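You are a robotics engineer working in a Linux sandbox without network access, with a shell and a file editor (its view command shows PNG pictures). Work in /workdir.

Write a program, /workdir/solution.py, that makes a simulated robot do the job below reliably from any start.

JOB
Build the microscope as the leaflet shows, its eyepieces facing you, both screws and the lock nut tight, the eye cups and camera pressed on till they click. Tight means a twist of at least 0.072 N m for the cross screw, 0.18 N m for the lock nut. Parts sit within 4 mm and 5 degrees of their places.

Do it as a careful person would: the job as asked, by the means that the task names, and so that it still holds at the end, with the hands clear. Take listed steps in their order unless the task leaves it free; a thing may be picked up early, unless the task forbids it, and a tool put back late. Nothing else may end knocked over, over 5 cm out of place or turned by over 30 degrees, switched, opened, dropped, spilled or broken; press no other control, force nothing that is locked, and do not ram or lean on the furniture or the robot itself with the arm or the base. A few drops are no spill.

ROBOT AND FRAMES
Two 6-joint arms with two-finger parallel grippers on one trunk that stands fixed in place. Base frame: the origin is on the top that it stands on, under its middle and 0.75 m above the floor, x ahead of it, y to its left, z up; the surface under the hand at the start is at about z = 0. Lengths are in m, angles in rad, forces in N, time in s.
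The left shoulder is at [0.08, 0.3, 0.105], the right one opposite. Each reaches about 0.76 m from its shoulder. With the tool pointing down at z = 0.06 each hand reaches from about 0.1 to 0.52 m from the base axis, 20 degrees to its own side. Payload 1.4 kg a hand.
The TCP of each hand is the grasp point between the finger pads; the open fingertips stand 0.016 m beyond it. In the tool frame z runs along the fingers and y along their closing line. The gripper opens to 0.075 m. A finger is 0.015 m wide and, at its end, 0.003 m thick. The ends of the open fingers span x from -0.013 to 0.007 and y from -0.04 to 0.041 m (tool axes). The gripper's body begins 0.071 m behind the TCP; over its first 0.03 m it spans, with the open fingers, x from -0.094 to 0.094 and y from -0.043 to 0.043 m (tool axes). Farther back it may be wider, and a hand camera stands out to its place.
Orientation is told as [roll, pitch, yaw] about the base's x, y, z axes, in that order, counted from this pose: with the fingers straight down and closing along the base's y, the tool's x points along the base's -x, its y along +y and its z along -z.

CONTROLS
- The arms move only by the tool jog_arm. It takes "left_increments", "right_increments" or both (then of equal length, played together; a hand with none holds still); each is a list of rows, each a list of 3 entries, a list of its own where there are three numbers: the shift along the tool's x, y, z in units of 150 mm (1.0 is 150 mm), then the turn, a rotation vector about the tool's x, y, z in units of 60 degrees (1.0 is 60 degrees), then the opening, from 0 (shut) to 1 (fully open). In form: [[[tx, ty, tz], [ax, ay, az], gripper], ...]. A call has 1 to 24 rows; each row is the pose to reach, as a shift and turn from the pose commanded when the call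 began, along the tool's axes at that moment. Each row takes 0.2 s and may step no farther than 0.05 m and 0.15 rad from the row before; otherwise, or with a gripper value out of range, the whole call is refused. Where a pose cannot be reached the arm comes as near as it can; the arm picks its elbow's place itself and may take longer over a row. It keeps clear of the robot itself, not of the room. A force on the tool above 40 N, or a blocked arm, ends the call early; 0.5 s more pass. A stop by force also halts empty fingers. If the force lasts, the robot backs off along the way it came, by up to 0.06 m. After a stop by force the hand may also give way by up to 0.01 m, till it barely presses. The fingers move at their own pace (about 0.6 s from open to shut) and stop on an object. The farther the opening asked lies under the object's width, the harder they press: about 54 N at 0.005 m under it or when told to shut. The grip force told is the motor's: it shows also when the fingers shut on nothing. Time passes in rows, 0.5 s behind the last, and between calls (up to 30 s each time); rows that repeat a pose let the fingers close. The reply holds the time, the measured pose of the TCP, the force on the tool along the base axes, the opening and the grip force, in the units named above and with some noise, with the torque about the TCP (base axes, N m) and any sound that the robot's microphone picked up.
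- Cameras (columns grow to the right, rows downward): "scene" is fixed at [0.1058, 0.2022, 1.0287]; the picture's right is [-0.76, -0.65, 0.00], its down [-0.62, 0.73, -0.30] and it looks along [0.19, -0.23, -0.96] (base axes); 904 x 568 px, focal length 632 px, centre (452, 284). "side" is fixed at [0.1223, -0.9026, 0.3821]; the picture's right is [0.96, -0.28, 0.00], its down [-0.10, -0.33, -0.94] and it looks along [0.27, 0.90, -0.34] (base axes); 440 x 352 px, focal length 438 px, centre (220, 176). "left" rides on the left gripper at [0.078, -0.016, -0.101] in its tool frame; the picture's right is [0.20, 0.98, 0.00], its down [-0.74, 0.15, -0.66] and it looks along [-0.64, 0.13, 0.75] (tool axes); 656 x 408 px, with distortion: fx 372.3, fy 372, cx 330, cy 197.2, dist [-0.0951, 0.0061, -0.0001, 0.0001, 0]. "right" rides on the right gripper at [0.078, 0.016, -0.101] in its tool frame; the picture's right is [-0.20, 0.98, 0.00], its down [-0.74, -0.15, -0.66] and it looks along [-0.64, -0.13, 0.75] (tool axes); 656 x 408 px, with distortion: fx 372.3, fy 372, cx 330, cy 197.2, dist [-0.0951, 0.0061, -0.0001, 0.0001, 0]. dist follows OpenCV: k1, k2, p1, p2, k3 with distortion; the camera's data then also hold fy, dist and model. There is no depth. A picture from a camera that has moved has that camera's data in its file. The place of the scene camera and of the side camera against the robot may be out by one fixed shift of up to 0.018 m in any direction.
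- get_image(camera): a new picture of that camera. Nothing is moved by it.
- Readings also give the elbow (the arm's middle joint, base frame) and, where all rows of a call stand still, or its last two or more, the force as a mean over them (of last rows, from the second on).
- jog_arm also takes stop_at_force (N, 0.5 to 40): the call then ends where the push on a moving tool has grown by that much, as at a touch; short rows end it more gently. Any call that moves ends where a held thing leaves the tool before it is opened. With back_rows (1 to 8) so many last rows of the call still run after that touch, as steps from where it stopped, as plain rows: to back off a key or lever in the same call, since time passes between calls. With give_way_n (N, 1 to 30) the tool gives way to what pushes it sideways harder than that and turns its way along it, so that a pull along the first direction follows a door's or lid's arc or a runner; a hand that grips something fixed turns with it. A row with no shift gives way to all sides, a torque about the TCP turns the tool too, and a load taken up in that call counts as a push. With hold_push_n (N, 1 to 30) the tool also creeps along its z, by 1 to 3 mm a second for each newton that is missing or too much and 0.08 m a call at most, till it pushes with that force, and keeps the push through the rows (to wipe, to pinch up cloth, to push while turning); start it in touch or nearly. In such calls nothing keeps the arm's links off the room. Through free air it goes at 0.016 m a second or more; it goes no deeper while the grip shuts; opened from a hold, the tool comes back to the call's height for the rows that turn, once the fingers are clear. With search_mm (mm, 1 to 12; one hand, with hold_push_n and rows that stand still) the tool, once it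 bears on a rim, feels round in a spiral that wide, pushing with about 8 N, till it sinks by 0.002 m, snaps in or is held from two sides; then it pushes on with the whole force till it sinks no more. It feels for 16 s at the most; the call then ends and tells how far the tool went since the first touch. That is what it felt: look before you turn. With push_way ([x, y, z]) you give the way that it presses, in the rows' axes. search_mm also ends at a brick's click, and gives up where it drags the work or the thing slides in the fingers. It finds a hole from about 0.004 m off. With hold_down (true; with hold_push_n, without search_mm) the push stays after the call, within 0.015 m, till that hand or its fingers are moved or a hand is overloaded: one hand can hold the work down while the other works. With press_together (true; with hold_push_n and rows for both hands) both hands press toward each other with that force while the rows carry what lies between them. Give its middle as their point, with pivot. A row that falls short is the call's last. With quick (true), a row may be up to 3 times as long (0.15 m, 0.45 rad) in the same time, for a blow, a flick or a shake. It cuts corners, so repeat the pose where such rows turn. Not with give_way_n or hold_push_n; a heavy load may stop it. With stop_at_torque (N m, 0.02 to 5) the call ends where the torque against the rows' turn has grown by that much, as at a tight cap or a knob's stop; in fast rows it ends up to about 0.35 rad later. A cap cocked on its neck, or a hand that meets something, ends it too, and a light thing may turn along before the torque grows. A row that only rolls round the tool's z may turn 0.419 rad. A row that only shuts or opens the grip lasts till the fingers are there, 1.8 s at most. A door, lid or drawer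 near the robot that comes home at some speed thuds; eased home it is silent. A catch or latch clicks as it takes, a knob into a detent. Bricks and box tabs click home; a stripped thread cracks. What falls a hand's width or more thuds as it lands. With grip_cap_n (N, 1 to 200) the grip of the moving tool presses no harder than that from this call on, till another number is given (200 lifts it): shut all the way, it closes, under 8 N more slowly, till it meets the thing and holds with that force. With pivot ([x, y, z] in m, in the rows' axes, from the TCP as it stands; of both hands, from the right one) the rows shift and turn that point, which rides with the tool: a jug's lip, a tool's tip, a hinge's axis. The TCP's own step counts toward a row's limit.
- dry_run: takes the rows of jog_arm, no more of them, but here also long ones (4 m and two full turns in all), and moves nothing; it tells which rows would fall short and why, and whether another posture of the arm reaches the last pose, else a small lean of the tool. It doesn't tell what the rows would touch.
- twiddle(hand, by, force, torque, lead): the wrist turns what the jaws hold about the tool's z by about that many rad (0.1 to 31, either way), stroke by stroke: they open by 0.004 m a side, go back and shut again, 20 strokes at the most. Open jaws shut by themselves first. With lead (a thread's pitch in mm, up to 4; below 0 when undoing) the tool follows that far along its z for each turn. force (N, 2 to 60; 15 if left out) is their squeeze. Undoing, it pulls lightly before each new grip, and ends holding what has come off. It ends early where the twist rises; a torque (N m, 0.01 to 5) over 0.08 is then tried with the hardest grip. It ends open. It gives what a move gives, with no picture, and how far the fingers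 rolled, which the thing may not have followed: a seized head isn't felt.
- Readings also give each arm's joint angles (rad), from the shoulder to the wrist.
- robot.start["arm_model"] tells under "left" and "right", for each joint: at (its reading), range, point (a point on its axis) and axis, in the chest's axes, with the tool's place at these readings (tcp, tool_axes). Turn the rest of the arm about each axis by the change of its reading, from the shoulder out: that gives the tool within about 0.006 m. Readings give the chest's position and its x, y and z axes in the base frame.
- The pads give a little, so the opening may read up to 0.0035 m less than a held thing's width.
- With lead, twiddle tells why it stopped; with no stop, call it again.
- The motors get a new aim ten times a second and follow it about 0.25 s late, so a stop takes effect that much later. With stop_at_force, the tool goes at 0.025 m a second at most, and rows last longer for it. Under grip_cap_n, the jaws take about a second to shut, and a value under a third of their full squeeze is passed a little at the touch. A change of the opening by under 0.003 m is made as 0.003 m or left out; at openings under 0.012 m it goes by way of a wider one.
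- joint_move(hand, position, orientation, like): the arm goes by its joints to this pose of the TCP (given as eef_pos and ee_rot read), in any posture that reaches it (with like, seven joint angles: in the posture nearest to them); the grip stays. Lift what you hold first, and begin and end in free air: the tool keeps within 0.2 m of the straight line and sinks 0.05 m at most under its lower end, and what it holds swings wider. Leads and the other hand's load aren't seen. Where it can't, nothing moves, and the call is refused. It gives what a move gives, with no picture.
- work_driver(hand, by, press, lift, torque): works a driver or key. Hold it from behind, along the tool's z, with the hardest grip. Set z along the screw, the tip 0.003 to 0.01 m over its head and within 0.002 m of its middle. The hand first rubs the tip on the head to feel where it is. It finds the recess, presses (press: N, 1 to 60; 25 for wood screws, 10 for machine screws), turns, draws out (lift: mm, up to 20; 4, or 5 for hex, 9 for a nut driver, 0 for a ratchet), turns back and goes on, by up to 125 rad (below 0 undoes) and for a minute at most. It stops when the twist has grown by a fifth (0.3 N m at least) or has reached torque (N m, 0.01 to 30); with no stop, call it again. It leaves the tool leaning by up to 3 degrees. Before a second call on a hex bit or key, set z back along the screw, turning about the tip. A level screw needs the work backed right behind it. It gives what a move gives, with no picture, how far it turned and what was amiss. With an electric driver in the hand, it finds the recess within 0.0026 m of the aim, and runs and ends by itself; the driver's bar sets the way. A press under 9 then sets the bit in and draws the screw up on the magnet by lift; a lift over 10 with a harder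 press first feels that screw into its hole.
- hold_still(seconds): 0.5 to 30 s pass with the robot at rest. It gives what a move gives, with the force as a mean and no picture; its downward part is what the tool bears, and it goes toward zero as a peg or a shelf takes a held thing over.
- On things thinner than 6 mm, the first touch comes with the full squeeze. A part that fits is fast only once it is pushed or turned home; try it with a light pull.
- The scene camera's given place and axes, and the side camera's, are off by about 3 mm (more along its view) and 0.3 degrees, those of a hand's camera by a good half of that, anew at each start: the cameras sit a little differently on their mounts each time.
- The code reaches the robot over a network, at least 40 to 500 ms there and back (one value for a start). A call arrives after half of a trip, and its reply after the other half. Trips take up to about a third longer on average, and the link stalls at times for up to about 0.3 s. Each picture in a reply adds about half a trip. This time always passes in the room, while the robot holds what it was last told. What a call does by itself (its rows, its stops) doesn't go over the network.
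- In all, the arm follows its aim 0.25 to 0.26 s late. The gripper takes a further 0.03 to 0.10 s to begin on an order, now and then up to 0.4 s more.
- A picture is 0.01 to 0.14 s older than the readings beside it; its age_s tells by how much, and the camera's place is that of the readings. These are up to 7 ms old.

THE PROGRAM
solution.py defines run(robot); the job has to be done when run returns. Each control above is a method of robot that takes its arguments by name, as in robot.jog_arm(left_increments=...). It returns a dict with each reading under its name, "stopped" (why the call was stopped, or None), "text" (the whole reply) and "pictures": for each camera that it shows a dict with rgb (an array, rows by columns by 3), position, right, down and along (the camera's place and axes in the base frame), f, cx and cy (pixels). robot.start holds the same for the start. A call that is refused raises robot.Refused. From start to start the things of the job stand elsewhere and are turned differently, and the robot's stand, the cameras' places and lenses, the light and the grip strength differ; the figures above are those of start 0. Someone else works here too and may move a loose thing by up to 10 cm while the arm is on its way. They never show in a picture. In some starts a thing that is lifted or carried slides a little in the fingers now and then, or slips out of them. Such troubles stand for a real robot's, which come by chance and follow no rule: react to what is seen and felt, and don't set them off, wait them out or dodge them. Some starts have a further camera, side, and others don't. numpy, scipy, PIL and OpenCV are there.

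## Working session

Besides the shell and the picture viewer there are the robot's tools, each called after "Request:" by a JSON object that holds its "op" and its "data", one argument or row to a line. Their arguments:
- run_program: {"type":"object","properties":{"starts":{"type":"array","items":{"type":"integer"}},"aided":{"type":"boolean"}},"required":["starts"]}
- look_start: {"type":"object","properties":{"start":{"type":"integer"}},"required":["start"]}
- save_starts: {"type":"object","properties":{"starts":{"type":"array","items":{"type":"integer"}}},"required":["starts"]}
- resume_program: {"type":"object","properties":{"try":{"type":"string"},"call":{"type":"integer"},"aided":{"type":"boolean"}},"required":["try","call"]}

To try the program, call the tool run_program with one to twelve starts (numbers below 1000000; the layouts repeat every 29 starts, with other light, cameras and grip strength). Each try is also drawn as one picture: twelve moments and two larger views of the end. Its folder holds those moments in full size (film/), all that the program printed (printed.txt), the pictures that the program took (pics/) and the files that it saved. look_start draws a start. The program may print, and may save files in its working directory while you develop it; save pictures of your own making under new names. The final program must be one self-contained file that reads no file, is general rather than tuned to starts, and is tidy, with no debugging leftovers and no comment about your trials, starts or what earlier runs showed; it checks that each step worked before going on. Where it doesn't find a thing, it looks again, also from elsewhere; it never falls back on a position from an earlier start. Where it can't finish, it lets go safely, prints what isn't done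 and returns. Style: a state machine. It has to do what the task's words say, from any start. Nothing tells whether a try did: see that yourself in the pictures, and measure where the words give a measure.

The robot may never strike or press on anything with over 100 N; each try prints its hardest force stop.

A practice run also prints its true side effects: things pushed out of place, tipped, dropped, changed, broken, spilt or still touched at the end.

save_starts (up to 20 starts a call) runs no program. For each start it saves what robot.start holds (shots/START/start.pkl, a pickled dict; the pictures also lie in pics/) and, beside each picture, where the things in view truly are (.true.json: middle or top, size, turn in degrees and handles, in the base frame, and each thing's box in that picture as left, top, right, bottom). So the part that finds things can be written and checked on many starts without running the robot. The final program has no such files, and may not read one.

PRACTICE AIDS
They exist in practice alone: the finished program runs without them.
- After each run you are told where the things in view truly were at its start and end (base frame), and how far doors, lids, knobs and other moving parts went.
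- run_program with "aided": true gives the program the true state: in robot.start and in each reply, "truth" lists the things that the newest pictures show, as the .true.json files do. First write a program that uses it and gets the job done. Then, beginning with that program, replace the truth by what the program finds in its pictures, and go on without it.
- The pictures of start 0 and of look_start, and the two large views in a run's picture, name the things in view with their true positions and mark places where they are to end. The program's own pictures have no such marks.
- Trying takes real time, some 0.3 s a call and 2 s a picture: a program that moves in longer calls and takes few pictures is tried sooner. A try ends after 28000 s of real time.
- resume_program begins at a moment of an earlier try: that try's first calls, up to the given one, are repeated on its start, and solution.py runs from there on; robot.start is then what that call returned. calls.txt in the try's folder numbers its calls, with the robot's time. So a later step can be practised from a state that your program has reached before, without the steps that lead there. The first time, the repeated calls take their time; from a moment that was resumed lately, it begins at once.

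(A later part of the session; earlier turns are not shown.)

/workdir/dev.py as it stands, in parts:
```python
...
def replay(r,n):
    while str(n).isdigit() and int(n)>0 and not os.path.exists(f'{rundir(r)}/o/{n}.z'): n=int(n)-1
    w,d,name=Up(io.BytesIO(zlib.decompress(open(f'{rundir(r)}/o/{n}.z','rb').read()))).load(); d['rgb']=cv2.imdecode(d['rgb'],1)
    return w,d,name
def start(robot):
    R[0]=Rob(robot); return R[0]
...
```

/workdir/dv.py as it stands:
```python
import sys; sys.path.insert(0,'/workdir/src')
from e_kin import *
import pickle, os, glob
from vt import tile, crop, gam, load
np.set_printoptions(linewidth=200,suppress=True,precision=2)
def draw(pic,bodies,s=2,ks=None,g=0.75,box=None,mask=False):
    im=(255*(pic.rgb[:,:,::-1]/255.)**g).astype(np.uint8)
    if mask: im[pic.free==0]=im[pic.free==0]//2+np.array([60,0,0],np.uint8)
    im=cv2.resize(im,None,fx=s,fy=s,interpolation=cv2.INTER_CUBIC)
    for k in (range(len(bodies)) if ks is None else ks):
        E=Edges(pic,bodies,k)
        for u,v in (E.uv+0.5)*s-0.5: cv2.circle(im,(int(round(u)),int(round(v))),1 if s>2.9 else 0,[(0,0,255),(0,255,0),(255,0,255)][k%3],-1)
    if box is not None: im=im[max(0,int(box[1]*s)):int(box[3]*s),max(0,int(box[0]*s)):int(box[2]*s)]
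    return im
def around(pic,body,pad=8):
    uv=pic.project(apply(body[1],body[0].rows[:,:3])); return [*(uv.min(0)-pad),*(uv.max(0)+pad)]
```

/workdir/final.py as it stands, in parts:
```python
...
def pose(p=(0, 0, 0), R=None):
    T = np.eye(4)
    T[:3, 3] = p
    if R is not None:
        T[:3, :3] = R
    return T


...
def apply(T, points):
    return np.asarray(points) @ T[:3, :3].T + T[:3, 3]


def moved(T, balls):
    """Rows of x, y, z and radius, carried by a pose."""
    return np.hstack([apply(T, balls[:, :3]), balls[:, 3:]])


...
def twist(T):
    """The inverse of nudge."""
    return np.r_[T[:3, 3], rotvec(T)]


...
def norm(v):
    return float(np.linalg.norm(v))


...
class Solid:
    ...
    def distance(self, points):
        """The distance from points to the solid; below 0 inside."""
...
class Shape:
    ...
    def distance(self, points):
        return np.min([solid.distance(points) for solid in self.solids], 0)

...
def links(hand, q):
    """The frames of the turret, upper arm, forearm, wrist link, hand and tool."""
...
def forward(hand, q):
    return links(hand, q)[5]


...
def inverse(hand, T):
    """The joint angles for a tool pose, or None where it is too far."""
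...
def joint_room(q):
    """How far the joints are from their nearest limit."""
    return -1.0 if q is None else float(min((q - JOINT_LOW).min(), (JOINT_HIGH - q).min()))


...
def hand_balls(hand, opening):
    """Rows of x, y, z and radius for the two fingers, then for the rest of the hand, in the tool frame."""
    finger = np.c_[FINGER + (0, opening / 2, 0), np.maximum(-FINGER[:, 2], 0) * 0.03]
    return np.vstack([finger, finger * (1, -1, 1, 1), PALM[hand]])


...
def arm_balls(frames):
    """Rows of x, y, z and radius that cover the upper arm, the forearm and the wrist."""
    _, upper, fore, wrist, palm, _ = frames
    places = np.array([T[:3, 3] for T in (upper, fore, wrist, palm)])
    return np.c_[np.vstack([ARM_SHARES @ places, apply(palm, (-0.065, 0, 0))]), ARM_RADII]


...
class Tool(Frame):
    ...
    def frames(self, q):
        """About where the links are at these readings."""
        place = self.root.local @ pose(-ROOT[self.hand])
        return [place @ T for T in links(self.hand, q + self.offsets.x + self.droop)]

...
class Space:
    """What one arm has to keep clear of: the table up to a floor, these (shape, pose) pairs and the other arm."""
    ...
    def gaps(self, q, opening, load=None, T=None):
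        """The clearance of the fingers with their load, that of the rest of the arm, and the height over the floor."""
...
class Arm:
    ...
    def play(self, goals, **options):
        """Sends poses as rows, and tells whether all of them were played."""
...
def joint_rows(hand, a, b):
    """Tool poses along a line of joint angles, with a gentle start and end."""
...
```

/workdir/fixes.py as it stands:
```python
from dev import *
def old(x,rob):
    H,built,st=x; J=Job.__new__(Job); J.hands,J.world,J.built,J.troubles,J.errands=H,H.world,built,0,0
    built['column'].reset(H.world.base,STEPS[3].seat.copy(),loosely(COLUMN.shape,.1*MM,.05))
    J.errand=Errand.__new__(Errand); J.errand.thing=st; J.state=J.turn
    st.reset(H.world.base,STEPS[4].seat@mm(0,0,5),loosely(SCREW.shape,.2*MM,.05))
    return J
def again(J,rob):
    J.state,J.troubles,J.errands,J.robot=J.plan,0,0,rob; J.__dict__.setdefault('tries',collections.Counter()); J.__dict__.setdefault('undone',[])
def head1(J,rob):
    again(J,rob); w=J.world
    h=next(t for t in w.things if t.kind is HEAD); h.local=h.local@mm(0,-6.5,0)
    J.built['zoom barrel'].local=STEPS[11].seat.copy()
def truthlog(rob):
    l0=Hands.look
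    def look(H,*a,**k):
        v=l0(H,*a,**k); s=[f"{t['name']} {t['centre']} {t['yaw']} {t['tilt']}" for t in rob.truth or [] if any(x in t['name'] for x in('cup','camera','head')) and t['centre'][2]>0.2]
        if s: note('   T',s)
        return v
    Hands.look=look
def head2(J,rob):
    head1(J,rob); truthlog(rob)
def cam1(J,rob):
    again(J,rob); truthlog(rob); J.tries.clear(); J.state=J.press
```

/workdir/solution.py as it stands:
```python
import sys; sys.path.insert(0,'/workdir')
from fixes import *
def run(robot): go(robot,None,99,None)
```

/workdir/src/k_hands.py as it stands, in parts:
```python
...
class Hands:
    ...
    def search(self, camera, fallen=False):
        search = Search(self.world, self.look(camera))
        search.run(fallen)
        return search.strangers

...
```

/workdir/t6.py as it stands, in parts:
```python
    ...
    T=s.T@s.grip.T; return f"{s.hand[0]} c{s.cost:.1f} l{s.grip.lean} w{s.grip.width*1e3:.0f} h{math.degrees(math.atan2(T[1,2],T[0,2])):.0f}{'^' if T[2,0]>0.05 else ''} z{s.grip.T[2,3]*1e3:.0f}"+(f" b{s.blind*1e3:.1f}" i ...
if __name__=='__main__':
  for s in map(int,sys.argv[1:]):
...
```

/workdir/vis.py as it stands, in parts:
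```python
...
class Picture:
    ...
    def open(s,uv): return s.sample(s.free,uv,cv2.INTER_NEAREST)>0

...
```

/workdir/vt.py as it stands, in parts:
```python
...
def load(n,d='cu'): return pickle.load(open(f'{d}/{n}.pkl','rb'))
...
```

```bash
cd /workdir; cat lg.sh; echo; for s in 1 4; do echo "== $s"; awk '$1>=20 && $1<=62' runs/057_start$s/log.txt | cut -c1-170; done
```

```text
#!/bin/sh
# lg.sh RUN [width] [start] [from call] [to call]: the log without look lines, strokes thinned
grep -v -e '  look' -e '   patch' -e '   review' -e 'next=take' -e 'next=set_down' -e 'next=fit' -e next=check -e next=accept -e next=recover -e '   leaflet' -e nudged -e '   T ' -e ' probe' -e 'held up' /workdir/runs/$(printf %03d $1)_start${3:-*}/log.txt | awk -v f=${4:-0} -v t=${5:-99999} '(($1+0>=f && $1+0<=t) || $1+0==0) && (!/  stroke/ || n++%15==0)' | sed 's/; the commanded pose is now the measured one//; s/== checkpoint/==/' | cut -c1-${2:-200}

== 1
21   nudged zoom barrel 0.2301 0.8322 [-1.7 2.7 0.4|-0.1 -0.1 0.0]
21   nudged binocular head 0.2493 0.5841 [2.9 -4.4 0.1|0.0 -0.0 -0.4]
21   nudged eye cup 0.2939 0.8093 [-0.6 2.6 0.0|-0.0 0.0 0.0]
21   nudged camera 0.3386 0.6763 [3.8 0.1 -0.1|-0.0 -0.0 1.2]
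21   nudged eyepiece 0.2315 0.6208 [-0.5 2.7 0.0|0.0 -0.0 0.0]
21   nudged screw 0.1965 0.716 [0.1 -2.6 0.5|-0.5 0.0 0.1]
21   look base:298/0.87 barre:296/0.83 head:283/0.58 cup:109/0.81 camer:89/0.68 eyepi:78/0.62 nut:37/0.63 lamp:28/0.87 tube:19/0.12 screw:20/0.72
21    review base 1.673 1.723
21    review zoom barrel 1.635 1.685
21    review binocular head 1.21 1.26
21    patch [20 79] 9.665 0.6113 screw 0.00
21    patch [479 149] 10.78 0.9045 screw 1.61 stage clip 0.00
21    patch [310 239] 6.961 0.8442 stage clip 0.00
21    patch [552 113] 6.081 0.9384 stage clip 0.00
21    patch [515 177] 2.709 0.9577 stage clip 0.00
21    patch [395 68] 32.17 0.7943 stage clip 1.12
21    patch [580 59] 21.2 0.9208 stage clip 0.00
23   look base:227/0.87 arm:181/0.70 block:142/0.82 space:74/0.71 disc:61/0.97 clip:51/0.94 nut:47/0.95
23    patch [427 233] 32.11 0.8165 eye cup 1.31
23    patch [332 237] 23.33 0.8402 stage clip 1.83
25   nudged eyepiece 0.2013 0.7683 [0.5 2.9 0.1|-0.0 0.0 0.0]
25   look base:132/0.85 block:130/0.74 cup:115/0.80 tube:80/0.69 eyepi:71/0.77 nut:43/0.79 disc:33/0.98 clip:29/0.88 screw:21/0.63
25    review eyepiece 1.649 1.699
27   look barre:324/0.75 base:87/0.89 head:230/0.60 cup:132/0.80 camer:95/0.75 eyepi:92/0.73 screw:24/0.59
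27 == checkpoint stage disc next=plan t=77 cpu=18
27 errand stage disc stage disc True r c0.9 l0 w60 h-53 z19 r c1.1 l0 w60 h-66 z19 b0.5 [0.337 -0.377]
27 == checkpoint stage disc next=take t=77 cpu=18
30    ! right hand out of reach, approached as far as the arm can: row 2 (row 2: the arm would meet the robot's body; short by 0.008 m and 0.0 rad)
31   look arm:279/0.60 lamp:168/0.92 disc:128/0.94 space:110/0.63 base:23/0.82 space:50/0.78 colum:8/0.69
32    ! right hand out of reach, approached as far as the arm can: row 1 (row 1: the arm would meet the robot's body; short by 0.007 m and 0.0 rad)
33    ! right hand out of reach, approached as far as the arm can: row 1 (row 1: the arm would meet the robot's body; short by 0.005 m and 0.0 rad)
33    held up [0.525 0.237 -5.23]
35    ! right hand out of reach, approached as far as the arm can: row 2 (row 2: the arm would meet the robot's body; short by 0.01 m and 0.0 rad)
36   look arm:278/0.61 lamp:167/0.92 disc:128/0.94 space:103/0.72 base:23/0.94 space:50/0.83 colum:7/0.70
37    ! right hand out of reach, approached as far as the arm can: row 8 (row 8: the arm would meet the robot's body; short by 0.006 m and 0.0 rad)
38 grip stage disc 0 [0.8 0.7 -46.9|-0.2 0.2 -0.3]
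40 TROUBLE the stage disc is not in its place
40 == checkpoint stage disc next=recover t=99 cpu=19
45   look base:191/0.86 arm:382/0.73 space:133/0.63 block:100/0.76 nut:52/0.93 cup:29/0.91 barre:19/0.84 tube:13/0.30
45    patch [331 127] 54.26 0.6765 stage disc 1.90
45 == checkpoint stage disc next=plan t=114 cpu=20
45 errand stage disc stage disc True r c0.9 l10 w60 h105^ z20 r c1.1 l10 w60 h163^ z20 b0.4 [0.337 -0.377]
45 == checkpoint stage disc next=take t=114 cpu=20
48    ! right hand out of reach, approached as far as the arm can: row 15 (row 15: the arm would meet the robot's body; short by 0.009 m and 0.017 rad)
49   look base:157/0.85 arm:199/0.74 disc:112/0.94 nut:59/0.49 barre:10/0.25
50    ! right hand out of reach, approached as far as the arm can: row 1 (row 1: the arm would meet the robot's body; short by 0.019 m and 0.052 rad)
51    ! right hand out of reach, approached as far as the arm can: row 1 (row 1: the arm would meet the robot's body; short by 0.02 m and 0.052 rad)
51    held up [-13.9 10.9 -6.74]
53    ! right hand out of reach, approached as far as the arm can: row 3 (row 3: the arm would meet the robot's body; short by 0.01 m and 0.017 rad)
54   look base:164/0.84 arm:194/0.82 disc:116/0.94 nut:62/0.68 barre:8/0.91
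55    ! right hand out of reach, approached as far as the arm can: row 10 (row 10: the arm would meet the robot's body; short by 0.007 m and 0.017 rad)
56 grip stage disc 0 [-20.9 16.2 -33.1|-4.0 -3.1 -1.6]
58 TROUBLE the stage disc is not in its place
58 == checkpoint stage disc next=recover t=139 cpu=21
62   look base:198/0.86 arm:382/0.74 space:131/0.62 block:99/0.79 nut:52/0.73 cup:25/0.93 barre:18/0.91 tube:12/0.46
62    patch [328 126] 54.09 0.6793 stage disc 1.92
62 == checkpoint stage disc next=plan t=152 cpu=21
62 errand stage disc stage disc True r c0.9 l10 w60 h105^ z20 r c1.1 l10 w60 h163^ z20 b0.4 [0.337 -0.376]
62 == checkpoint stage disc next=take t=152 cpu=22
== 4
21   look base:158/0.90 block:134/0.86 cup:108/0.79 head:79/0.82 cup:62/0.77 nut:56/0.97 clip:34/0.99 tube:30/0.73 disc:30/0.93 clip:20/0.84 screw:22/0.14
21    review eye cup 1.492 1.542
21    review screw -0.02925 0.02075
21    leaflet 0.3065 0 [0.548 -0.565] -8
21    patch [138 80] 58.57 0.8835 camera 1.62
21    patch [295 70] 31.09 0.7697 eyepiece 1.68
21    patch [347 222] 6.464 0.8277 screw 0.00
21    patch [463 120] 5.271 0.7043 screw 0.00
23   look base:81/0.90 cup:152/0.79 camer:108/0.79 block:96/0.63 eyepi:94/0.76 cup:86/0.80 tube:58/0.82 clip:45/0.91
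23    review eye cup 1.663 1.713
23    review camera tube 1.56 1.61
23    leaflet 0.2521 0 [0.464 -0.671] 8
23    patch [648 21] 2.884 0.4946 screw 0.00
27   look base:144/0.90 barre:307/0.73 head:305/0.79 block:114/0.82 eyepi:53/0.76 cup:50/0.71 tube:16/0.83
27    review binocular head 1.712 1.762
27    leaflet 0.6068 0 [0.5 -0.671] 8
27    patch [169 101] 20.27 0.8107 screw 0.00
27    patch [381 54] 9.77 0.7515 screw 0.00
27    patch [119 236] 9.285 0.8893 screw 1.26
27    patch [329 138] 7.635 0.796 screw 0.00
27    patch [382 55] 8.706 0.7521 screw 0.00
29   look base:289/0.86 cup:126/0.78 eyepi:116/0.73 eyepi:89/0.74 barre:87/0.85 clip:55/0.88 nut:29/0.94 block:17/0.65 clip:12/0.91
29    review base 1.71 1.76
29    leaflet 0.4 0 [0.548 0.0707] -8
29    patch [436 323] 6.915 0.7456 screw 0.00
29    patch [90 300] 4.552 0.8176 screw 0.00
29    patch [112 8] 3.118 0.6804 screw 0.00
29    patch [143 97] 2.008 0.71 screw 0.00
29    patch [69 147] 1.829 0.7467 screw 0.00
31   look base:196/0.92 lamp:244/0.89 arm:179/0.88 barre:150/0.96 head:143/0.86 colum:92/0.86 space:52/0.77 disc:52/0.98 space:47/0.85 cup:31/0.95 eyepi:31/0.95 tube:18/0
31    leaflet 0.7176 0 [0.584 0.0707] -8
33   look base:383/0.76 barre:223/0.73 cup:102/0.77 tube:68/0.88 block:56/0.81 eyepi:47/0.83 head:44/0.75 eyepi:43/0.70 clip:27/0.86
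33    leaflet 0.4 0 [0.56 -0.0973] -8
33    patch [341 151] 19.46 0.8254 screw 0.00
33    patch [333 272] 6.505 0.8853 screw 0.00
33    patch [21 226] 4.541 0.9469 screw 0.00
35   look head:318/0.65 block:152/0.82 base:47/0.92 cup:129/0.81 tube:87/0.77 eyepi:54/0.70 cup:32/0.94 barre:14/0.86
35    review camera tube 1.138 1.188
35    leaflet 0.4228 0 [0.464 -0.505] -8
35    patch [587 107] 8.681 0.6248 screw 0.00
35    patch [200 113] 9.731 0.7004 screw 1.46
35 == checkpoint stage disc next=plan t=98 cpu=19
35 errand stage disc stage disc True r c0.5 l0 w60 h-142 z20 r c1.0 l0 w60 h146 z20 b0.5 [0.327 -0.0981]
35 == checkpoint stage disc next=take t=98 cpu=20
38   look lamp:287/0.92 disc:128/0.01 arm:102/0.77 colum:42/0.86 screw:35/0.74
40   look clip:112/0.81 disc:112/0.00 lamp:87/0.89 arm:84/0.58 screw:38/0.77
40 TROUBLE the stage disc is not in its place
40 == checkpoint stage disc next=recover t=111 cpu=21
45   look base:99/0.92 arm:174/0.68 lamp:133/0.75 clip:68/0.94 colum:42/0.97 screw:26/0.83
45    leaflet 0.233 0 [0.464 -0.167] 8
45    patch [408 35] 47.88 0.6541 stage disc 1.90
45 == checkpoint stage disc next=plan t=125 cpu=22
45 errand stage disc stage disc True r c0.7 l0 w60 h173 z20 r c1.0 l0 w60 h-78 z20 b0.5 [0.327 -0.0979]
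45 == checkpoint stage disc next=take t=125 cpu=23
50   look disc:131/0.93 eyepi:97/0.76 arm:62/0.42 clip:52/0.78 camer:37/0.89 nut:29/0.89 screw:22/0.65 clip:20/0.90 space:9/0.88
52   look disc:137/0.93 eyepi:80/0.78 arm:29/0.38 nut:23/0.80 screw:23/0.68 clip:21/0.56 camer:16/0.83 clip:14/0.89 space:13/0.70
55 grip stage disc 0.0582 [0.5 -0.4 1.2|-0.0 -0.1 0.1]
56 == checkpoint stage disc next=fit t=147 cpu=23
58   nudged zoom barrel 0.691 0.874 [-1.0 -0.2 -0.0|0.0 0.0 -0.0]
58   look base:309/0.84 disc:103/0.92 lamp:87/0.90 space:66/0.73 screw:36/0.87 barre:30/0.87
58 load stage disc 0.9176 [-0.5 -0.1 -0.9|0.1 0.5 0.0]
60   look base:267/0.81 disc:102/0.83 lamp:93/0.89 space:55/0.74 barre:19/0.88 screw:18/0.87
```

```bash
cd /workdir; cat src/e_kin.py; grep -c "would meet" runs/05[5-7]_start*/log.txt; head -c 1500 runs/057_start1/calls.txt
```

```text
from d_picture import *
# ---------------------------------------------------------------------------------------------
# The arms' kinematics. Joints: azimuth, shoulder, elbow, wrist pitch, wrist yaw, roll.

HANDS = ("right", "left")
OTHER = {"right": "left", "left": "right"}
ROOT = {"right": np.array([0.06, -0.3, 0.105]), "left": np.array([0.06, 0.3, 0.105])}
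UPPER_ARM, FOREARM, WRIST, HAND, HAND_OFFSET, SHOULDER_OFFSET = 0.264, 0.2522, 0.0739, 0.1666, 0.044, 0.02
ELBOW_BEND = 0.2402
JOINT_LOW = np.array([-2.3, -1.0, 0.45, -1.5359, -1.5359, -2.0595])
JOINT_HIGH = np.array([2.3, 2.0595, 2.75, 1.5359, 1.5359, 2.0595])
STIFFNESS = np.array([80, 80, 80, 10, 10, 10])
MOUNT = {"right": nudge([0.0777, 0.0161, -0.101, -0.5147, -0.633, 1.690])}
MOUNT["left"] = np.diag([1, -1, 1, 1]) @ MOUNT["right"] @ np.diag([-1, 1, 1, 1])


def links(hand, q):
    """The frames of the turret, upper arm, forearm, wrist link, hand and tool."""
    turret = pose(ROOT[hand]) @ rz(q[0])
    upper = turret @ shift(SHOULDER_OFFSET, 0, 0) @ ry(q[1])
    fore = upper @ shift(0, 0, UPPER_ARM) @ ry(q[2] - ELBOW_BEND)
    wrist = fore @ shift(0, 0, FOREARM) @ ry(q[3] + ELBOW_BEND)
    palm = wrist @ shift(0, 0, WRIST) @ rx(-q[4])
    return turret, upper, fore, wrist, palm, palm @ rz(q[5]) @ shift(HAND_OFFSET, 0, HAND)


def forward(hand, q):
    return links(hand, q)[5]


def joint_motions(hand, q):
    """The tool's small motion, in its own axes, for a turn of each joint."""
    frames = links(hand, q)
    back = inv(frames[5])
    axes = ((0, 5, 1), (1, 4, 1), (2, 4, 1), (3, 4, 1), (4, 3, -1), (4, 5, 1))
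    return np.stack([sign * adjoint(back @ frames[link])[:, axis] for link, axis, sign in axes], 1)


def wrist_place(hand, T):
    return T[:3, 3] - HAND * T[:3, 2] - HAND_OFFSET * T[:3, 0] - ROOT[hand]


def wrist_azimuth(hand, T):
    return math.atan2(*wrist_place(hand, T)[1::-1])


def inverse(hand, T):
    """The joint angles for a tool pose, or None where it is too far."""
    x, y, z = wrist_place(hand, T)
    azimuth = math.atan2(y, x)
    local = rz(-azimuth) @ T
    yaw = math.asin(max(-1.0, min(1.0, local[1, 2])))
    pitch = wrap(math.atan2(local[0, 2], local[2, 2]) - 2.5) + 2.5
    r, h = math.hypot(x, y) - SHOULDER_OFFSET - WRIST * math.sin(pitch), z - WRIST * math.cos(pitch)
    cosine = (r * r + h * h - UPPER_ARM ** 2 - FOREARM ** 2) / (2 * UPPER_ARM * FOREARM)
    if abs(cosine) > 1:
        return None
    bend = math.acos(cosine)
    shoulder = math.atan2(r, h) - math.atan2(FOREARM * math.sin(bend), UPPER_ARM + FOREARM * cosine)
    rolled = rx(yaw) @ ry(-pitch) @ local
    elbow = bend + ELBOW_BEND
    return np.array([azimuth, shoulder, elbow, pitch - shoulder - elbow, yaw, math.atan2(rolled[1, 0], rolled[0, 0])])


def joint_room(q):
    """How far the joints are from their nearest limit."""
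    return -1.0 if q is None else float(min((q - JOINT_LOW).min(), (JOINT_HIGH - q).min()))


def told_pose(reply, hand):
    roll, pitch, yaw = reply[hand + "_ee_rot"]
    return pose(reply[hand + "_eef_pos"]) @ rz(yaw) @ ry(pitch) @ rx(roll) @ DOWN


def finger_hulls(hand, opening):
    """Convex pieces of the gripper that the hand's camera sees, in the tool frame."""
    tip = [(7.5, 0, 16), (7.5, 2.5, 16), (-6, 0, 17), (-6, 2.5, 17), (7.5, 6.3, -10), (7.5, 0.5, -10), (-24, 0, -10)]
    blade = [(7.5, 6.3, -10), (7.5, 0.5, -10), (-24, 0, -10), (-60, 0, -52), (7, 3, -52), (6.5, 24, -49),
             (6, 24.2, -59), (6, 24, -75), (6, 3, -75), (-60, 0, -75)]
    rack = [(x, y, z) for x in (6.5, -8) for y in (24, -35) for z in (-59.5, -80)]
    rail = [(x, y, z) for x in (3, -45) for y in (-52, 52) for z in (-67, -85)]
    side = -1 if hand == "right" else 1
    pieces = [(np.array(piece) * MM + [0, opening / 2, 0]) * [1, s, 1] for piece in (tip, blade) for s in (1, -1)]
    return pieces + [(np.array(rack) * MM + [0, opening / 2, 0]) * [1, side, 1], np.array(rail) * MM]


def grid(xs, ys, zs):
    return np.stack(np.meshgrid(xs, ys, zs), -1).reshape(-1, 3)


def finger_points():
    """Points over the finger on the side of +y, its inner face at y = 0."""
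    points = []
    for z in (16, 12, 7, 1, -6, -14, -23, -32, -41, -50, -59):
        back, thick = np.interp(-z, (-16, 58), (-6, -94)), np.interp(-z, (-16, 50), (3, 24))
        xs = np.linspace(7, back, max(int((7 - back) / (5 if z > -10 else 9)), 2) + 1)
        points += [(x, 0, z) for x in xs] + [(x, thick, z) for x in xs]
    return np.array(points) * MM


def hand_balls(hand, opening):
    """Rows of x, y, z and radius for the two fingers, then for the rest of the hand, in the tool frame."""
    finger = np.c_[FINGER + (0, opening / 2, 0), np.maximum(-FINGER[:, 2], 0) * 0.03]
    return np.vstack([finger, finger * (1, -1, 1, 1), PALM[hand]])


def palm_balls(hand):
    """Rows of x, y, z and radius that cover the gripper's body and its camera, in the tool frame."""
    side = 1 if hand == "right" else -1
    rail = [(*p, 10) for p in grid(np.linspace(-84, -3, 7), np.linspace(-43, 43, 7), (-69, -80))]
    motor = [(-44, 0, z, 36) for z in (-105, -130, -155)]
    camera = [(x, 16 * side, z, r) for x, z, r in ((78, -101, 17), (85, -109, 17), (58, -110, 11), (42, -112, 11), (26, -112, 11), (10, -112, 11))]
    return np.array(rail + motor + camera) * MM


def arm_balls(frames):
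    """Rows of x, y, z and radius that cover the upper arm, the forearm and the wrist."""
    _, upper, fore, wrist, palm, _ = frames
    places = np.array([T[:3, 3] for T in (upper, fore, wrist, palm)])
    return np.c_[np.vstack([ARM_SHARES @ places, apply(palm, (-0.065, 0, 0))]), ARM_RADII]


FINGER = finger_points()
FINGERTIP, TIP_CORNERS = np.array([0, 0, 16]) * MM, np.array([(7, 0, 16), (-6, 0, 16)]) * MM
PALM = {hand: palm_balls(hand) for hand in HANDS}
ARM_SHARES = np.array([np.roll((1 - s, s, 0, 0), k) for k, n in enumerate((5, 6, 2)) for s in np.arange(1, n + 1) / n])
ARM_RADII = np.array([0.055] * 11 + [0.045] * 3)
runs/055_start1/log.txt:2
runs/055_start2/log.txt:0
runs/055_start23/log.txt:0
runs/055_start3/log.txt:0
runs/055_start4/log.txt:0
runs/055_start7/log.txt:0
runs/057_start1/log.txt:11
runs/057_start2/log.txt:0
runs/057_start23/log.txt:0
runs/057_start3/log.txt:0
runs/057_start4/log.txt:4
runs/057_start7/log.txt:0
1 10.4 s jog_arm
2 13.9 s jog_arm
3 15.9 s jog_arm
4 19.4 s jog_arm
5 19.6 s get_image
6 26.5 s jog_arm
7 27.5 s jog_arm
8 27.7 s get_image
9 32.0 s jog_arm
10 32.2 s get_image
11 38.2 s jog_arm
12 39.0 s jog_arm
13 43.8 s jog_arm
14 47.3 s jog_arm
15 47.4 s get_image
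16 53.4 s jog_arm
17 56.9 s jog_arm
18 61.1 s jog_arm
19 61.3 s get_image
20 64.5 s jog_arm
21 64.6 s get_image
22 69.7 s jog_arm
23 69.9 s get_image
24 72.9 s jog_arm
25 73.0 s get_image
26 76.7 s jog_arm
27 76.8 s get_image
28 82.5 s jog_arm
29 87.2 s jog_arm
30 88.2 s jog_arm
31 88.4 s get_image
32 89.6 s jog_arm
33 90.5 s jog_arm
34 91.5 s jog_arm
35 92.5 s jog_arm
36 92.7 s get_image
37 95.2 s jog_arm
38 96.5 s jog_arm
39 97.8 s jog_arm
40 98.7 s jog_arm
41 103.5 s jog_arm
42 105.5 s jog_arm
43 110.3 s jog_arm
44 114.2 s jog_arm
45 114.3 s get_image
46 120.0 s jog_arm
47 123.8 s jog_arm
48 127.5 s jog_arm
49 127.7 s get_image
50 128.8 s jog_arm
51 129.7 s jog_arm
52 130.5 s jog_arm
53 131.8 s jog_arm
54 132.0 s get_image
55 134.9 s jog_arm
56 136.3 s jog_arm
57 137.6 s jog_arm
58 138.9 s jog_arm
59 142.9 s jog_arm
60 147.7 s jog_arm
61 151.5 s jog_arm
62 151.7 s get_image
63 157.3 s jog_arm
64 161.3 s jog_arm
65 165.0 s jog_arm
66 170.4 s jog_arm
67 171.3 s jog_arm
68 171.4 s get_image
69 173.0 s jog_arm
70 173.2 s get_image
71 174.3 s jog_arm
72 175.6 s jog_arm
73 176.5 s jog_arm
74 178.1 s jog_arm
75 179.5 s jog_arm
76 184.0 s jog_arm
77 184.2 s get_image
78 186.0 s jog_arm
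79 186.2 s get_image
80 187.3 s
```

```bash
cd /workdir; cat > t41.py <<'E'
from dev import *
import glob,re
for r,ns in (('57_1',(31,36,49,54)),):
    for n in ns:
        w,d,name=replay(r,n); t=w.tools['right']; print(r,n,np.round(t.q,2),np.round(t.T[:3,3],3),'wrist',np.round(t.frames(t.q)[4][:3,3],3), np.round(w.tools['left'].q,2))
E
python3 t41.py; grep -h "would meet" runs/057_start4/log.txt runs/055_start1/log.txt | cut -c1-200; grep -l "would meet" runs/*/log.txt
```

```text
57_1 31 [ 0.73 -0.47  2.4   1.24  0.01 -0.88] [ 0.17 -0.24  0.07] wrist [ 0.17 -0.2   0.23] [ 1.2 -0.3  1.6  1.  -0.  -0. ]
57_1 36 [ 0.73 -0.46  2.41  1.24  0.01 -0.88] [ 0.17 -0.24  0.07] wrist [ 0.17 -0.2   0.23] [ 1.2 -0.3  1.6  1.  -0.  -0. ]
57_1 49 [-0.19 -0.49  2.45  1.24  0.14  1.08] [ 0.19 -0.26  0.07] wrist [ 0.2  -0.33  0.23] [ 1.2 -0.3  1.6  1.  -0.  -0. ]
57_1 54 [-0.19 -0.49  2.48  1.18  0.14  1.06] [ 0.19 -0.26  0.06] wrist [ 0.2  -0.33  0.22] [ 1.2 -0.3  1.6  1.  -0.  -0. ]
324    ! left hand out of reach, approached as far as the arm can: row 5 (row 5: the arm would meet the other arm; short by 0.001 m and 0.07 rad)
327    ! left hand out of reach, approached as far as the arm can: row 5 (row 5: the arm would meet the other arm; short by 0.001 m and 0.105 rad)
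330    ! left hand out of reach, approached as far as the arm can: row 5 (row 5: the arm would meet the other arm; short by 0.001 m and 0.105 rad)
331    ! left hand out of reach, approached as far as the arm can: row 1 (row 1: the arm would meet the other arm; short by 0.003 m and 0.052 rad)
28    ! right hand out of reach, approached as far as the arm can: row 18 (row 18: the arm would meet the robot's body; short by 0.014 m and 0.0 rad)
66    ! right hand out of reach, approached as far as the arm can: row 7 (row 7: the arm would meet the robot's body; short by 0.011 m and 0.07 rad)
runs/020_start1/log.txt
runs/023_start1/log.txt
runs/051_start1/log.txt
runs/055_start1/log.txt
runs/057_start1/log.txt
runs/057_start4/log.txt
```

```bash
cd /workdir; cat > exp9.py <<'E'
from dev import *
def go9(robot):
    rob=start(robot); h=Hands(rob); rng=np.random.default_rng(int(time.time()*1e3)%100000); out=[]
    for hand,arm in h.arms.items():
        arm.play(joint_rows(hand, arm.tool.q, arm.tool.q - (0, 0.4, 0, 0, 0, 0))); arm.play(joint_rows(hand,arm.tool.q,PARK[hand]))
    for hand,N in (('right',450),('left',150)):
        arm=h.arms[hand]; home=np.array([0,0,1.6,1.0,0,0.]); arm.play(joint_rows(hand,arm.tool.q,home))
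        k=0
        while k<N:
            mode=rng.random()
            if hand=='right' and mode<.75:
                a=rng.uniform(-1.6,1.9); r=rng.uniform(.03,.2); p=ROOT[hand]*(1,1,0)+(r*math.cos(a),r*math.sin(a),rng.uniform(.01,.2))
            elif hand=='right': p=np.array([rng.uniform(0,.3),rng.uniform(-.15,.4),rng.uniform(.01,.3)])
            else: p=np.array([rng.uniform(0,.35),rng.uniform(-.45,.1),rng.uniform(.01,.35)])
            T=pose(p)@rz(rng.uniform(0,6.3))@ry(-rng.choice([0,10,20,30,45,60])*DEG)@DOWN@rz(rng.choice([0,math.pi]))
            q=inverse(hand,T)
            if joint_room(q)<.04: continue
            k+=1; q0=inverse(hand,arm.aim); qs=[q0+(q-q0)*s for s in np.r_[np.linspace(.15,.6,4),np.linspace(.64,1,20)]]
            steps=[twist(inv(arm.aim)@forward(hand,x)) for x in qs]
            rows=[[(x[:3]/.15).tolist(),(x[3:]/(60*DEG)).tolist(),.6] for x in steps]
            try: t=robot.dry_run(**{hand+'_increments':rows})['text']
            except robot.Refused as e: t='REFUSED '+str(e)
            out.append((hand,qs,t))
        arm.play(joint_rows(hand,arm.tool.q,PARK[hand]))
    pickle.dump(out,open('dry.pkl','wb'))
E
printf "import sys; sys.path.insert(0,'/workdir')\nfrom exp9 import *\ndef run(robot): go9(robot)\n" > solution.py
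```

```text
(no output)
```

Request:
{"op": "run_program", "data": {
  "starts": [1]
}}

```text
start 1: the program ran to its end; ended at 121 s after 608 calls; force stops 0; side effects: none; picture: runs/058_start1/film.png
truly, at the start (base frame, m): microscope base middle [0.361, -0.376, 0.015], turned -92.0 degrees; stage disc middle [0.166, -0.244, 0.004], turned 85.0 degrees; stage clip middle [0.087, -0.442, 0.009], turned -126.0 degrees; stage clip middle [0.15, -0.45, 0.009], turned 165.0 degrees; upright column middle [0.607, -0.025, 0.089], turned -122.0 degrees; long spacer middle [0.137, -0.125, 0.035], turned 121.0 degrees; ring lamp middle [0.422, -0.201, 0.01], turned 177.0 degrees; short spacer middle [0.478, -0.041, 0.01], turned 79.0 degrees; focus arm middle [0.253, -0.194, 0.025], turned -179.0 degrees; zoom barrel middle [0.471, -0.511, 0.051], turned 90.0 degrees; binocular head middle [0.546, -0.698, 0.031], turned 175.0 degrees; eyepiece middle [0.214, -0.631, 0.022], turned -93.0 degrees; eyepiece middle [0.41, -0.546, 0.022], turned -99.0 degrees; camera tube middle [0.3, -0.55, 0.021], turned 162.0 degrees; cross screw middle [0.517, -0.628, 0.004], turned 10.0 degrees; cross screw middle [0.31, -0.627, 0.004], turned 24.0 degrees
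truly, at the end (base frame, m): microscope base middle [0.361, -0.376, 0.015], turned -92.0 degrees; stage disc middle [0.166, -0.244, 0.004], turned 85.0 degrees; stage clip middle [0.087, -0.442, 0.009], turned -126.0 degrees; stage clip middle [0.15, -0.45, 0.009], turned 165.0 degrees; upright column middle [0.607, -0.025, 0.089], turned -122.0 degrees; long spacer middle [0.137, -0.125, 0.035], turned 121.0 degrees; ring lamp middle [0.422, -0.201, 0.01], turned 177.0 degrees; short spacer middle [0.478, -0.041, 0.01], turned 79.0 degrees; focus arm middle [0.253, -0.194, 0.025], turned -179.0 degrees; zoom barrel middle [0.471, -0.511, 0.051], turned 90.0 degrees; binocular head middle [0.546, -0.698, 0.031], turned 175.0 degrees; eyepiece middle [0.214, -0.631, 0.022], turned -93.0 degrees; eyepiece middle [0.41, -0.546, 0.022], turned -99.0 degrees; camera tube middle [0.3, -0.55, 0.021], turned 162.0 degrees; cross screw middle [0.517, -0.628, 0.004], turned 10.0 degrees; cross screw middle [0.31, -0.627, 0.004], turned 24.0 degrees
```

```bash
cd /workdir; python3 - <<'E'
import pickle,collections,re
o=pickle.load(open('runs/058_start1/dry.pkl','rb'))
c=collections.Counter(re.sub(r'[\d.]+','#',t)[:150] for _,_,t in o)
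for k,v in c.most_common(12): print(v,k)
print([t for _,_,t in o if 'meet' in t][0])
E
```

```text
391 every row is in reach
17 right hand would fall short: row #, #, #, #, #, #, #, # (row #: the arm would meet the robot's body; short by # m and # rad; no clear posture reaches 
17 right hand would fall short: row #, #, #, #, #, # (row #: the arm would meet the robot's body; short by # m and # rad; no clear posture reaches the la
15 right hand would fall short: row #, #, #, #, #, #, #, #, #, # (row #: the arm would meet the robot's body; short by # m and # rad; no clear posture re
14 right hand would fall short: row #, #, # (row #: the arm would meet the robot's body; short by # m and # rad; no clear posture reaches the last pose f
13 right hand would fall short: row #, #, #, # (row #: the arm would meet the robot's body; short by # m and # rad; no clear posture reaches the last pos
11 right hand would fall short: row #, # (row #: the arm would meet the robot's body; short by # m and # rad; no clear posture reaches the last pose from
11 right hand would fall short: row #, #, #, #, #, #, # (row #: the arm would meet the robot's body; short by # m and # rad; no clear posture reaches the
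11 right hand would fall short: row #, #, #, #, # (row #: the arm would meet the robot's body; short by # m and # rad; no clear posture reaches the last 
9 right hand would fall short: row #, #, #, #, #, #, #, #, # (row #: the arm would meet the robot's body; short by # m and # rad; no clear posture reach
9 right hand would fall short: row #, #, #, #, #, #, #, #, #, #, #, # (row #: the arm would meet the robot's body; short by # m and # rad; no clear post
8 right hand would fall short: row # (row #: the arm would meet the robot's body; short by # m and # rad; no clear posture reaches the last pose from he
right hand would fall short: row 11, 12, 13, 14, 15, 16, 17, 18, 19, 20, 21, 22, 23, 24 (row 11: the arm would meet the robot's body; short by 0.005 m and 0.035 rad; no clear posture reaches the last pose from here)
```

```bash
cd /workdir; cat > t42.py <<'E'
from dev import *
import re
o=pickle.load(open('runs/058_start1/dry.pkl','rb'))
w,_,_=replay('57_1',31)
D=[]
for hand,qs,t in o:
    if t.startswith('REF'): continue
    m=re.search(r'\(row (\d+): ([^;]*);',t)
    k=int(m[1])-1 if m else len(qs)
    D+=[(hand,q,None) for q in qs[4:k][::-1][:8:2]]
    if m: D.append((hand,qs[k],m[2]))
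print(collections.Counter((h,l) for h,_,l in D))
S={h:Space(w,h,[],True) for h in HANDS}
for s in S.values(): s.table=copy.copy(s.table); s.table.distances=lambda P:np.ones(len(P))
if __name__=='__main__':
  for hand in HANDS:
    for lab in {l for h,_,l in D if h==hand}:
        g=np.array([min(S[hand].gaps(q,.045)[:2]) for h,q,l in D if h==hand and l==lab])*1e3
        print(hand,lab,len(g),np.round(np.percentile(g,[0,5,25,50,75,90,95,100]),0),(g>4).mean().round(2))
E
python3 t42.py
```

```text
Counter({('right', None): 1772, ('left', None): 600, ('right', "the arm would meet the robot's body"): 169, ('left', "the arm would meet the robot's body"): 17, ('left', 'the arm would meet the other arm'): 10, ('right', 'the arm would meet the other arm'): 5, ('right', 'joint 6 at its end (1 is at the shoulder)'): 4, ('left', 'joint 4 at its end (1 is at the shoulder)'): 2, ('right', 'joint 4, 6 at its end (1 is at the shoulder)'): 1, ('left', 'joint 6 at its end (1 is at the shoulder)'): 1})
right None 1772 [-78.  -8.  16.  30.  30.  30.  30.  30.] 0.87
right the arm would meet the robot's body 169 [-66. -30.  -8.   1.  12.  20.  25.  30.] 0.46
right the arm would meet the other arm 5 [-36. -36. -34. -25. -24. -24. -24. -24.] 0.0
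right joint 6 at its end (1 is at the shoulder) 4 [-43. -36.  -8.  17.  30.  30.  30.  30.] 0.75
right joint 4, 6 at its end (1 is at the shoulder) 1 [30. 30. 30. 30. 30. 30. 30. 30.] 1.0
left None 600 [-88. -22.  29.  30.  30.  30.  30.  30.] 0.86
left the arm would meet the robot's body 17 [-99. -91. -42. -29.  -7.  -7.  -3.   5.] 0.06
left the arm would meet the other arm 10 [-45. -43. -39. -31. -19.  -8.  -3.   2.] 0.0
left joint 4 at its end (1 is at the shoulder) 2 [-83. -80. -68. -53. -38. -29. -26. -23.] 0.0
left joint 6 at its end (1 is at the shoulder) 1 [30. 30. 30. 30. 30. 30. 30. 30.] 1.0
```

```bash
cd /workdir; cat > t43.py <<'E'
from t42 import *
rows=[]
for h,q,l in D:
    if h!='right' or (l and 'body' not in l): continue
    F=links(h,q); T=F[5]
    if norm(T[:2,3]-ROOT[h][:2])>.25: continue
    b=moved(T,hand_balls(h,.045)); n=len(PALM[h]); P=b[:,:3]
    def dist(shape,X,sl): return (shape.distance(apply(inv(X),P[sl]))-b[sl,3]).min()*1e3
    foot=ROBOT[1]
    arm=arm_balls(F)
    parts={'fing':slice(0,-n),'rail':slice(-n,-9),'motor':slice(-9,-6),'cam':slice(-6,None)}
    f={k:dist(*foot,s) for k,s in parts.items()}
    f.update({'u'+k:(np.linalg.norm(P[s,None]-arm[:5,:3],axis=2)-b[s,3:]-arm[:5,3]).min()*1e3 for k,s in parts.items()})
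    f['trunk']=min(dist(TRUNK,np.eye(4),slice(None)),dist(STAND,np.eye(4),slice(None)))
    rows.append((bool(l),f,q,min(S[h].gaps(q,.045)[:2])*1e3))
for l,f,q,g in [r for r in rows if r[0] and r[3]>8][:45]: print(np.round(q,2),' '.join('%s%4.0f'%kv for kv in f.items()))
E
python3 t43.py | tail -45
```

```text
[-1.35 -0.56  2.37  1.32  0.    0.95] fing  11 rail  12 motor  54 cam  70 ufing  19 urail  19 umotor  57 ucam  71 trunk 284
[-0.08 -0.51  2.58  1.11  0.29  1.07] fing  23 rail  16 motor  39 cam  71 ufing  42 urail  26 umotor  45 ucam  76 trunk 171
[-1.64 -0.35  2.45  1.13  0.25  0.81] fing  17 rail  35 motor  69 cam  75 ufing  44 urail  37 umotor  67 ucam  72 trunk 306
[-0.98 -0.02  2.52  1.07  0.29  0.55] fing  14 rail  20 motor  53 cam  47 ufing  45 urail  36 umotor  61 ucam  36 trunk 278
[ 1.55 -0.42  2.45  1.09  0.   -1.1 ] fing  20 rail  42 motor  71 cam  63 ufing  55 urail  46 umotor  73 ucam  64 trunk  37
[-1.65 -0.01  2.38  1.06  0.28  0.53] fing   8 rail  60 motor  90 cam  67 ufing  66 urail  62 umotor  91 ucam  52 trunk 327
[ 1.53 -0.51  2.39  1.3  -0.17 -0.53] fing  11 rail  13 motor  53 cam  26 ufing  17 urail  19 umotor  55 ucam   6 trunk  66
[-0.02 -0.57  2.55  1.15  0.    1.63] fing  25 rail  20 motor  37 cam  90 ufing  45 urail  32 umotor  45 ucam  98 trunk 222
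[-0.22 -0.65  2.41  1.26  0.14 -0.98] fing  11 rail  10 motor  50 cam  28 ufing  24 urail  22 umotor  57 ucam  33 trunk 257
[-0.24 -0.68  2.36  1.34  0.    0.96] fing   5 rail  10 motor  52 cam  69 ufing  17 urail  17 umotor  56 ucam  71 trunk 180
[ 0.19 -0.74  2.39  1.39  0.14  1.18] fing   4 rail   7 motor  38 cam  81 ufing  18 urail  15 umotor  44 ucam  84 trunk 119
[ 0.81 -0.65  2.42  1.3   0.    0.44] fing   5 rail   7 motor  41 cam  15 ufing  17 urail  18 umotor  49 ucam   7 trunk 134
[ 1.61 -0.51  2.43  1.26 -0.13 -0.83] fing  14 rail  14 motor  51 cam  37 ufing  22 urail  19 umotor  55 ucam  33 trunk  61
[-1.41 -0.62  2.44  1.28  0.    1.77] fing  21 rail  16 motor  41 cam 100 ufing  33 urail  26 umotor  49 ucam 108 trunk 276
[ 0.74 -0.42  2.47  1.18 -0.12 -0.78] fing  19 rail  20 motor  56 cam  27 ufing  30 urail  25 umotor  57 ucam  26 trunk 157
[-0.94 -0.65  2.47  1.23  0.15  1.84] fing  17 rail  12 motor  40 cam 106 ufing  32 urail  23 umotor  50 ucam 115 trunk 286
[0.84 0.09 2.25 1.38 0.13 0.13] fing  22 rail  65 motor  98 cam  43 ufing  43 urail  48 umotor  76 ucam  -1 trunk 129
[-1.29 -0.15  2.31  1.23  0.12  0.34] fing  20 rail  60 motor  94 cam  37 ufing  52 urail  53 umotor  82 ucam  22 trunk 292
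[ 1.71 -0.79  2.52  1.13 -0.2   0.61] fing  18 rail  13 motor  39 cam   7 ufing  37 urail  30 umotor  55 ucam  17 trunk  51
[ 0.66 -0.61  2.54  1.08  0.31 -1.19] fing  25 rail  21 motor  48 cam  39 ufing  48 urail  35 umotor  57 ucam  49 trunk 126
[-1.21 -0.67  2.38  1.33 -0.15  1.01] fing   4 rail   7 motor  50 cam  58 ufing  16 urail  17 umotor  55 ucam  64 trunk 276
[-0.95 -0.34  2.45  1.2   0.11  0.33] fing  20 rail  28 motor  59 cam   9 ufing  34 urail  32 umotor  57 ucam   2 trunk 237
[-0.42 -0.44  2.5   0.72  0.06 -0.15] fing 112 rail 105 motor 103 cam   7 ufing 124 urail 111 umotor 101 ucam  18 trunk 269
[1.04 0.24 2.14 1.35 0.33 0.36] fing  32 rail  87 motor 110 cam  93 ufing  60 urail  64 umotor 103 ucam  48 trunk  68
[ 0.72 -0.56  2.61  1.07  0.34  1.52] fing  26 rail  23 motor  39 cam  93 ufing  56 urail  40 umotor  46 ucam  99 trunk  61
[ 0.11 -0.6   2.55  1.11 -0.34 -1.81] fing  23 rail  18 motor  42 cam  85 ufing  47 urail  33 umotor  52 ucam  91 trunk 250
[0.69 0.33 2.18 1.37 0.31 0.32] fing  15 rail  76 motor 103 cam  85 ufing  49 urail  54 umotor  92 ucam  38 trunk 118
[-1.51 -0.16  2.32  1.2   0.05  0.15] fing  18 rail  68 motor  93 cam  14 ufing  62 urail  62 umotor  82 ucam  -3 trunk 277
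[-0.48 -0.28  2.34  1.4   0.15  0.27] fing   5 rail  24 motor  60 cam  42 ufing  15 urail  19 umotor  53 ucam   4 trunk 209
[ 1.07 -0.44  2.32  1.42 -0.19 -0.58] fing   6 rail  14 motor  57 cam  52 ufing   8 urail  13 umotor  55 ucam  14 trunk 118
[-0.66 -0.65  2.53  1.16  0.15  1.83] fing  20 rail  14 motor  37 cam 102 ufing  40 urail  28 umotor  49 ucam 112 trunk 284
[ 1.52 -0.36  2.45  1.    0.   -0.7 ] fing  24 rail  53 motor  85 cam  25 ufing  66 urail  58 umotor  83 ucam  25 trunk  28
[-1.58 -0.43  2.39  1.26  0.13  0.81] fing  20 rail  21 motor  59 cam  68 ufing  25 urail  24 umotor  60 ucam  65 trunk 292
[0.66 0.37 2.19 1.42 0.11 0.06] fing  16 rail  79 motor 100 cam  56 ufing  48 urail  56 umotor  83 ucam  -2 trunk 156
[-0.79 -0.56  2.4   1.3   0.    0.75] fing   7 rail   9 motor  50 cam  46 ufing  16 urail  17 umotor  55 ucam  46 trunk 238
[-0.35 -0.63  2.48  1.23  0.16  1.77] fing  19 rail  14 motor  38 cam 102 ufing  34 urail  25 umotor  48 ucam 111 trunk 252
[ 1.27 -0.61  2.26  1.46  0.    0.52] fing   6 rail  32 motor  67 cam  57 ufing  15 urail  24 umotor  63 ucam  31 trunk  94
[ 0.43 -0.27  2.58  1.03 -0.22 -0.67] fing  13 rail  16 motor  54 cam  15 ufing  46 urail  34 umotor  55 ucam  13 trunk 200
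[ 0.97 -0.42  2.6   0.95  0.34  1.5 ] fing  22 rail  44 motor  58 cam 110 ufing  77 urail  60 umotor  60 ucam 111 trunk  23
[-1.6  -0.67  2.5   1.17  0.14  1.6 ] fing  32 rail  24 motor  41 cam  97 ufing  48 urail  37 umotor  53 ucam 107 trunk 279
[ 0.96 -0.65  2.42  1.26  0.   -0.77] fing   8 rail   8 motor  48 cam  19 ufing  21 urail  20 umotor  56 ucam  18 trunk 114
[-0.82 -0.52  2.41  1.33 -0.48  1.69] fing  28 rail  24 motor  50 cam  88 ufing  37 urail  30 umotor  53 ucam  94 trunk 297
[-1.12  0.48  2.12  1.4   0.15  0.09] fing   8 rail  65 motor  85 cam  74 ufing  65 urail  72 umotor 101 ucam  13 trunk 319
[-1.44 -0.4   2.46  1.05  0.    0.34] fing  13 rail  52 motor  75 cam   5 ufing  62 urail  56 umotor  76 ucam   5 trunk 272
[ 1.39 -0.57  2.47  1.33 -0.34 -1.31] fing  14 rail  10 motor  31 cam  62 ufing  25 urail  18 umotor  38 ucam  60 trunk 104
```

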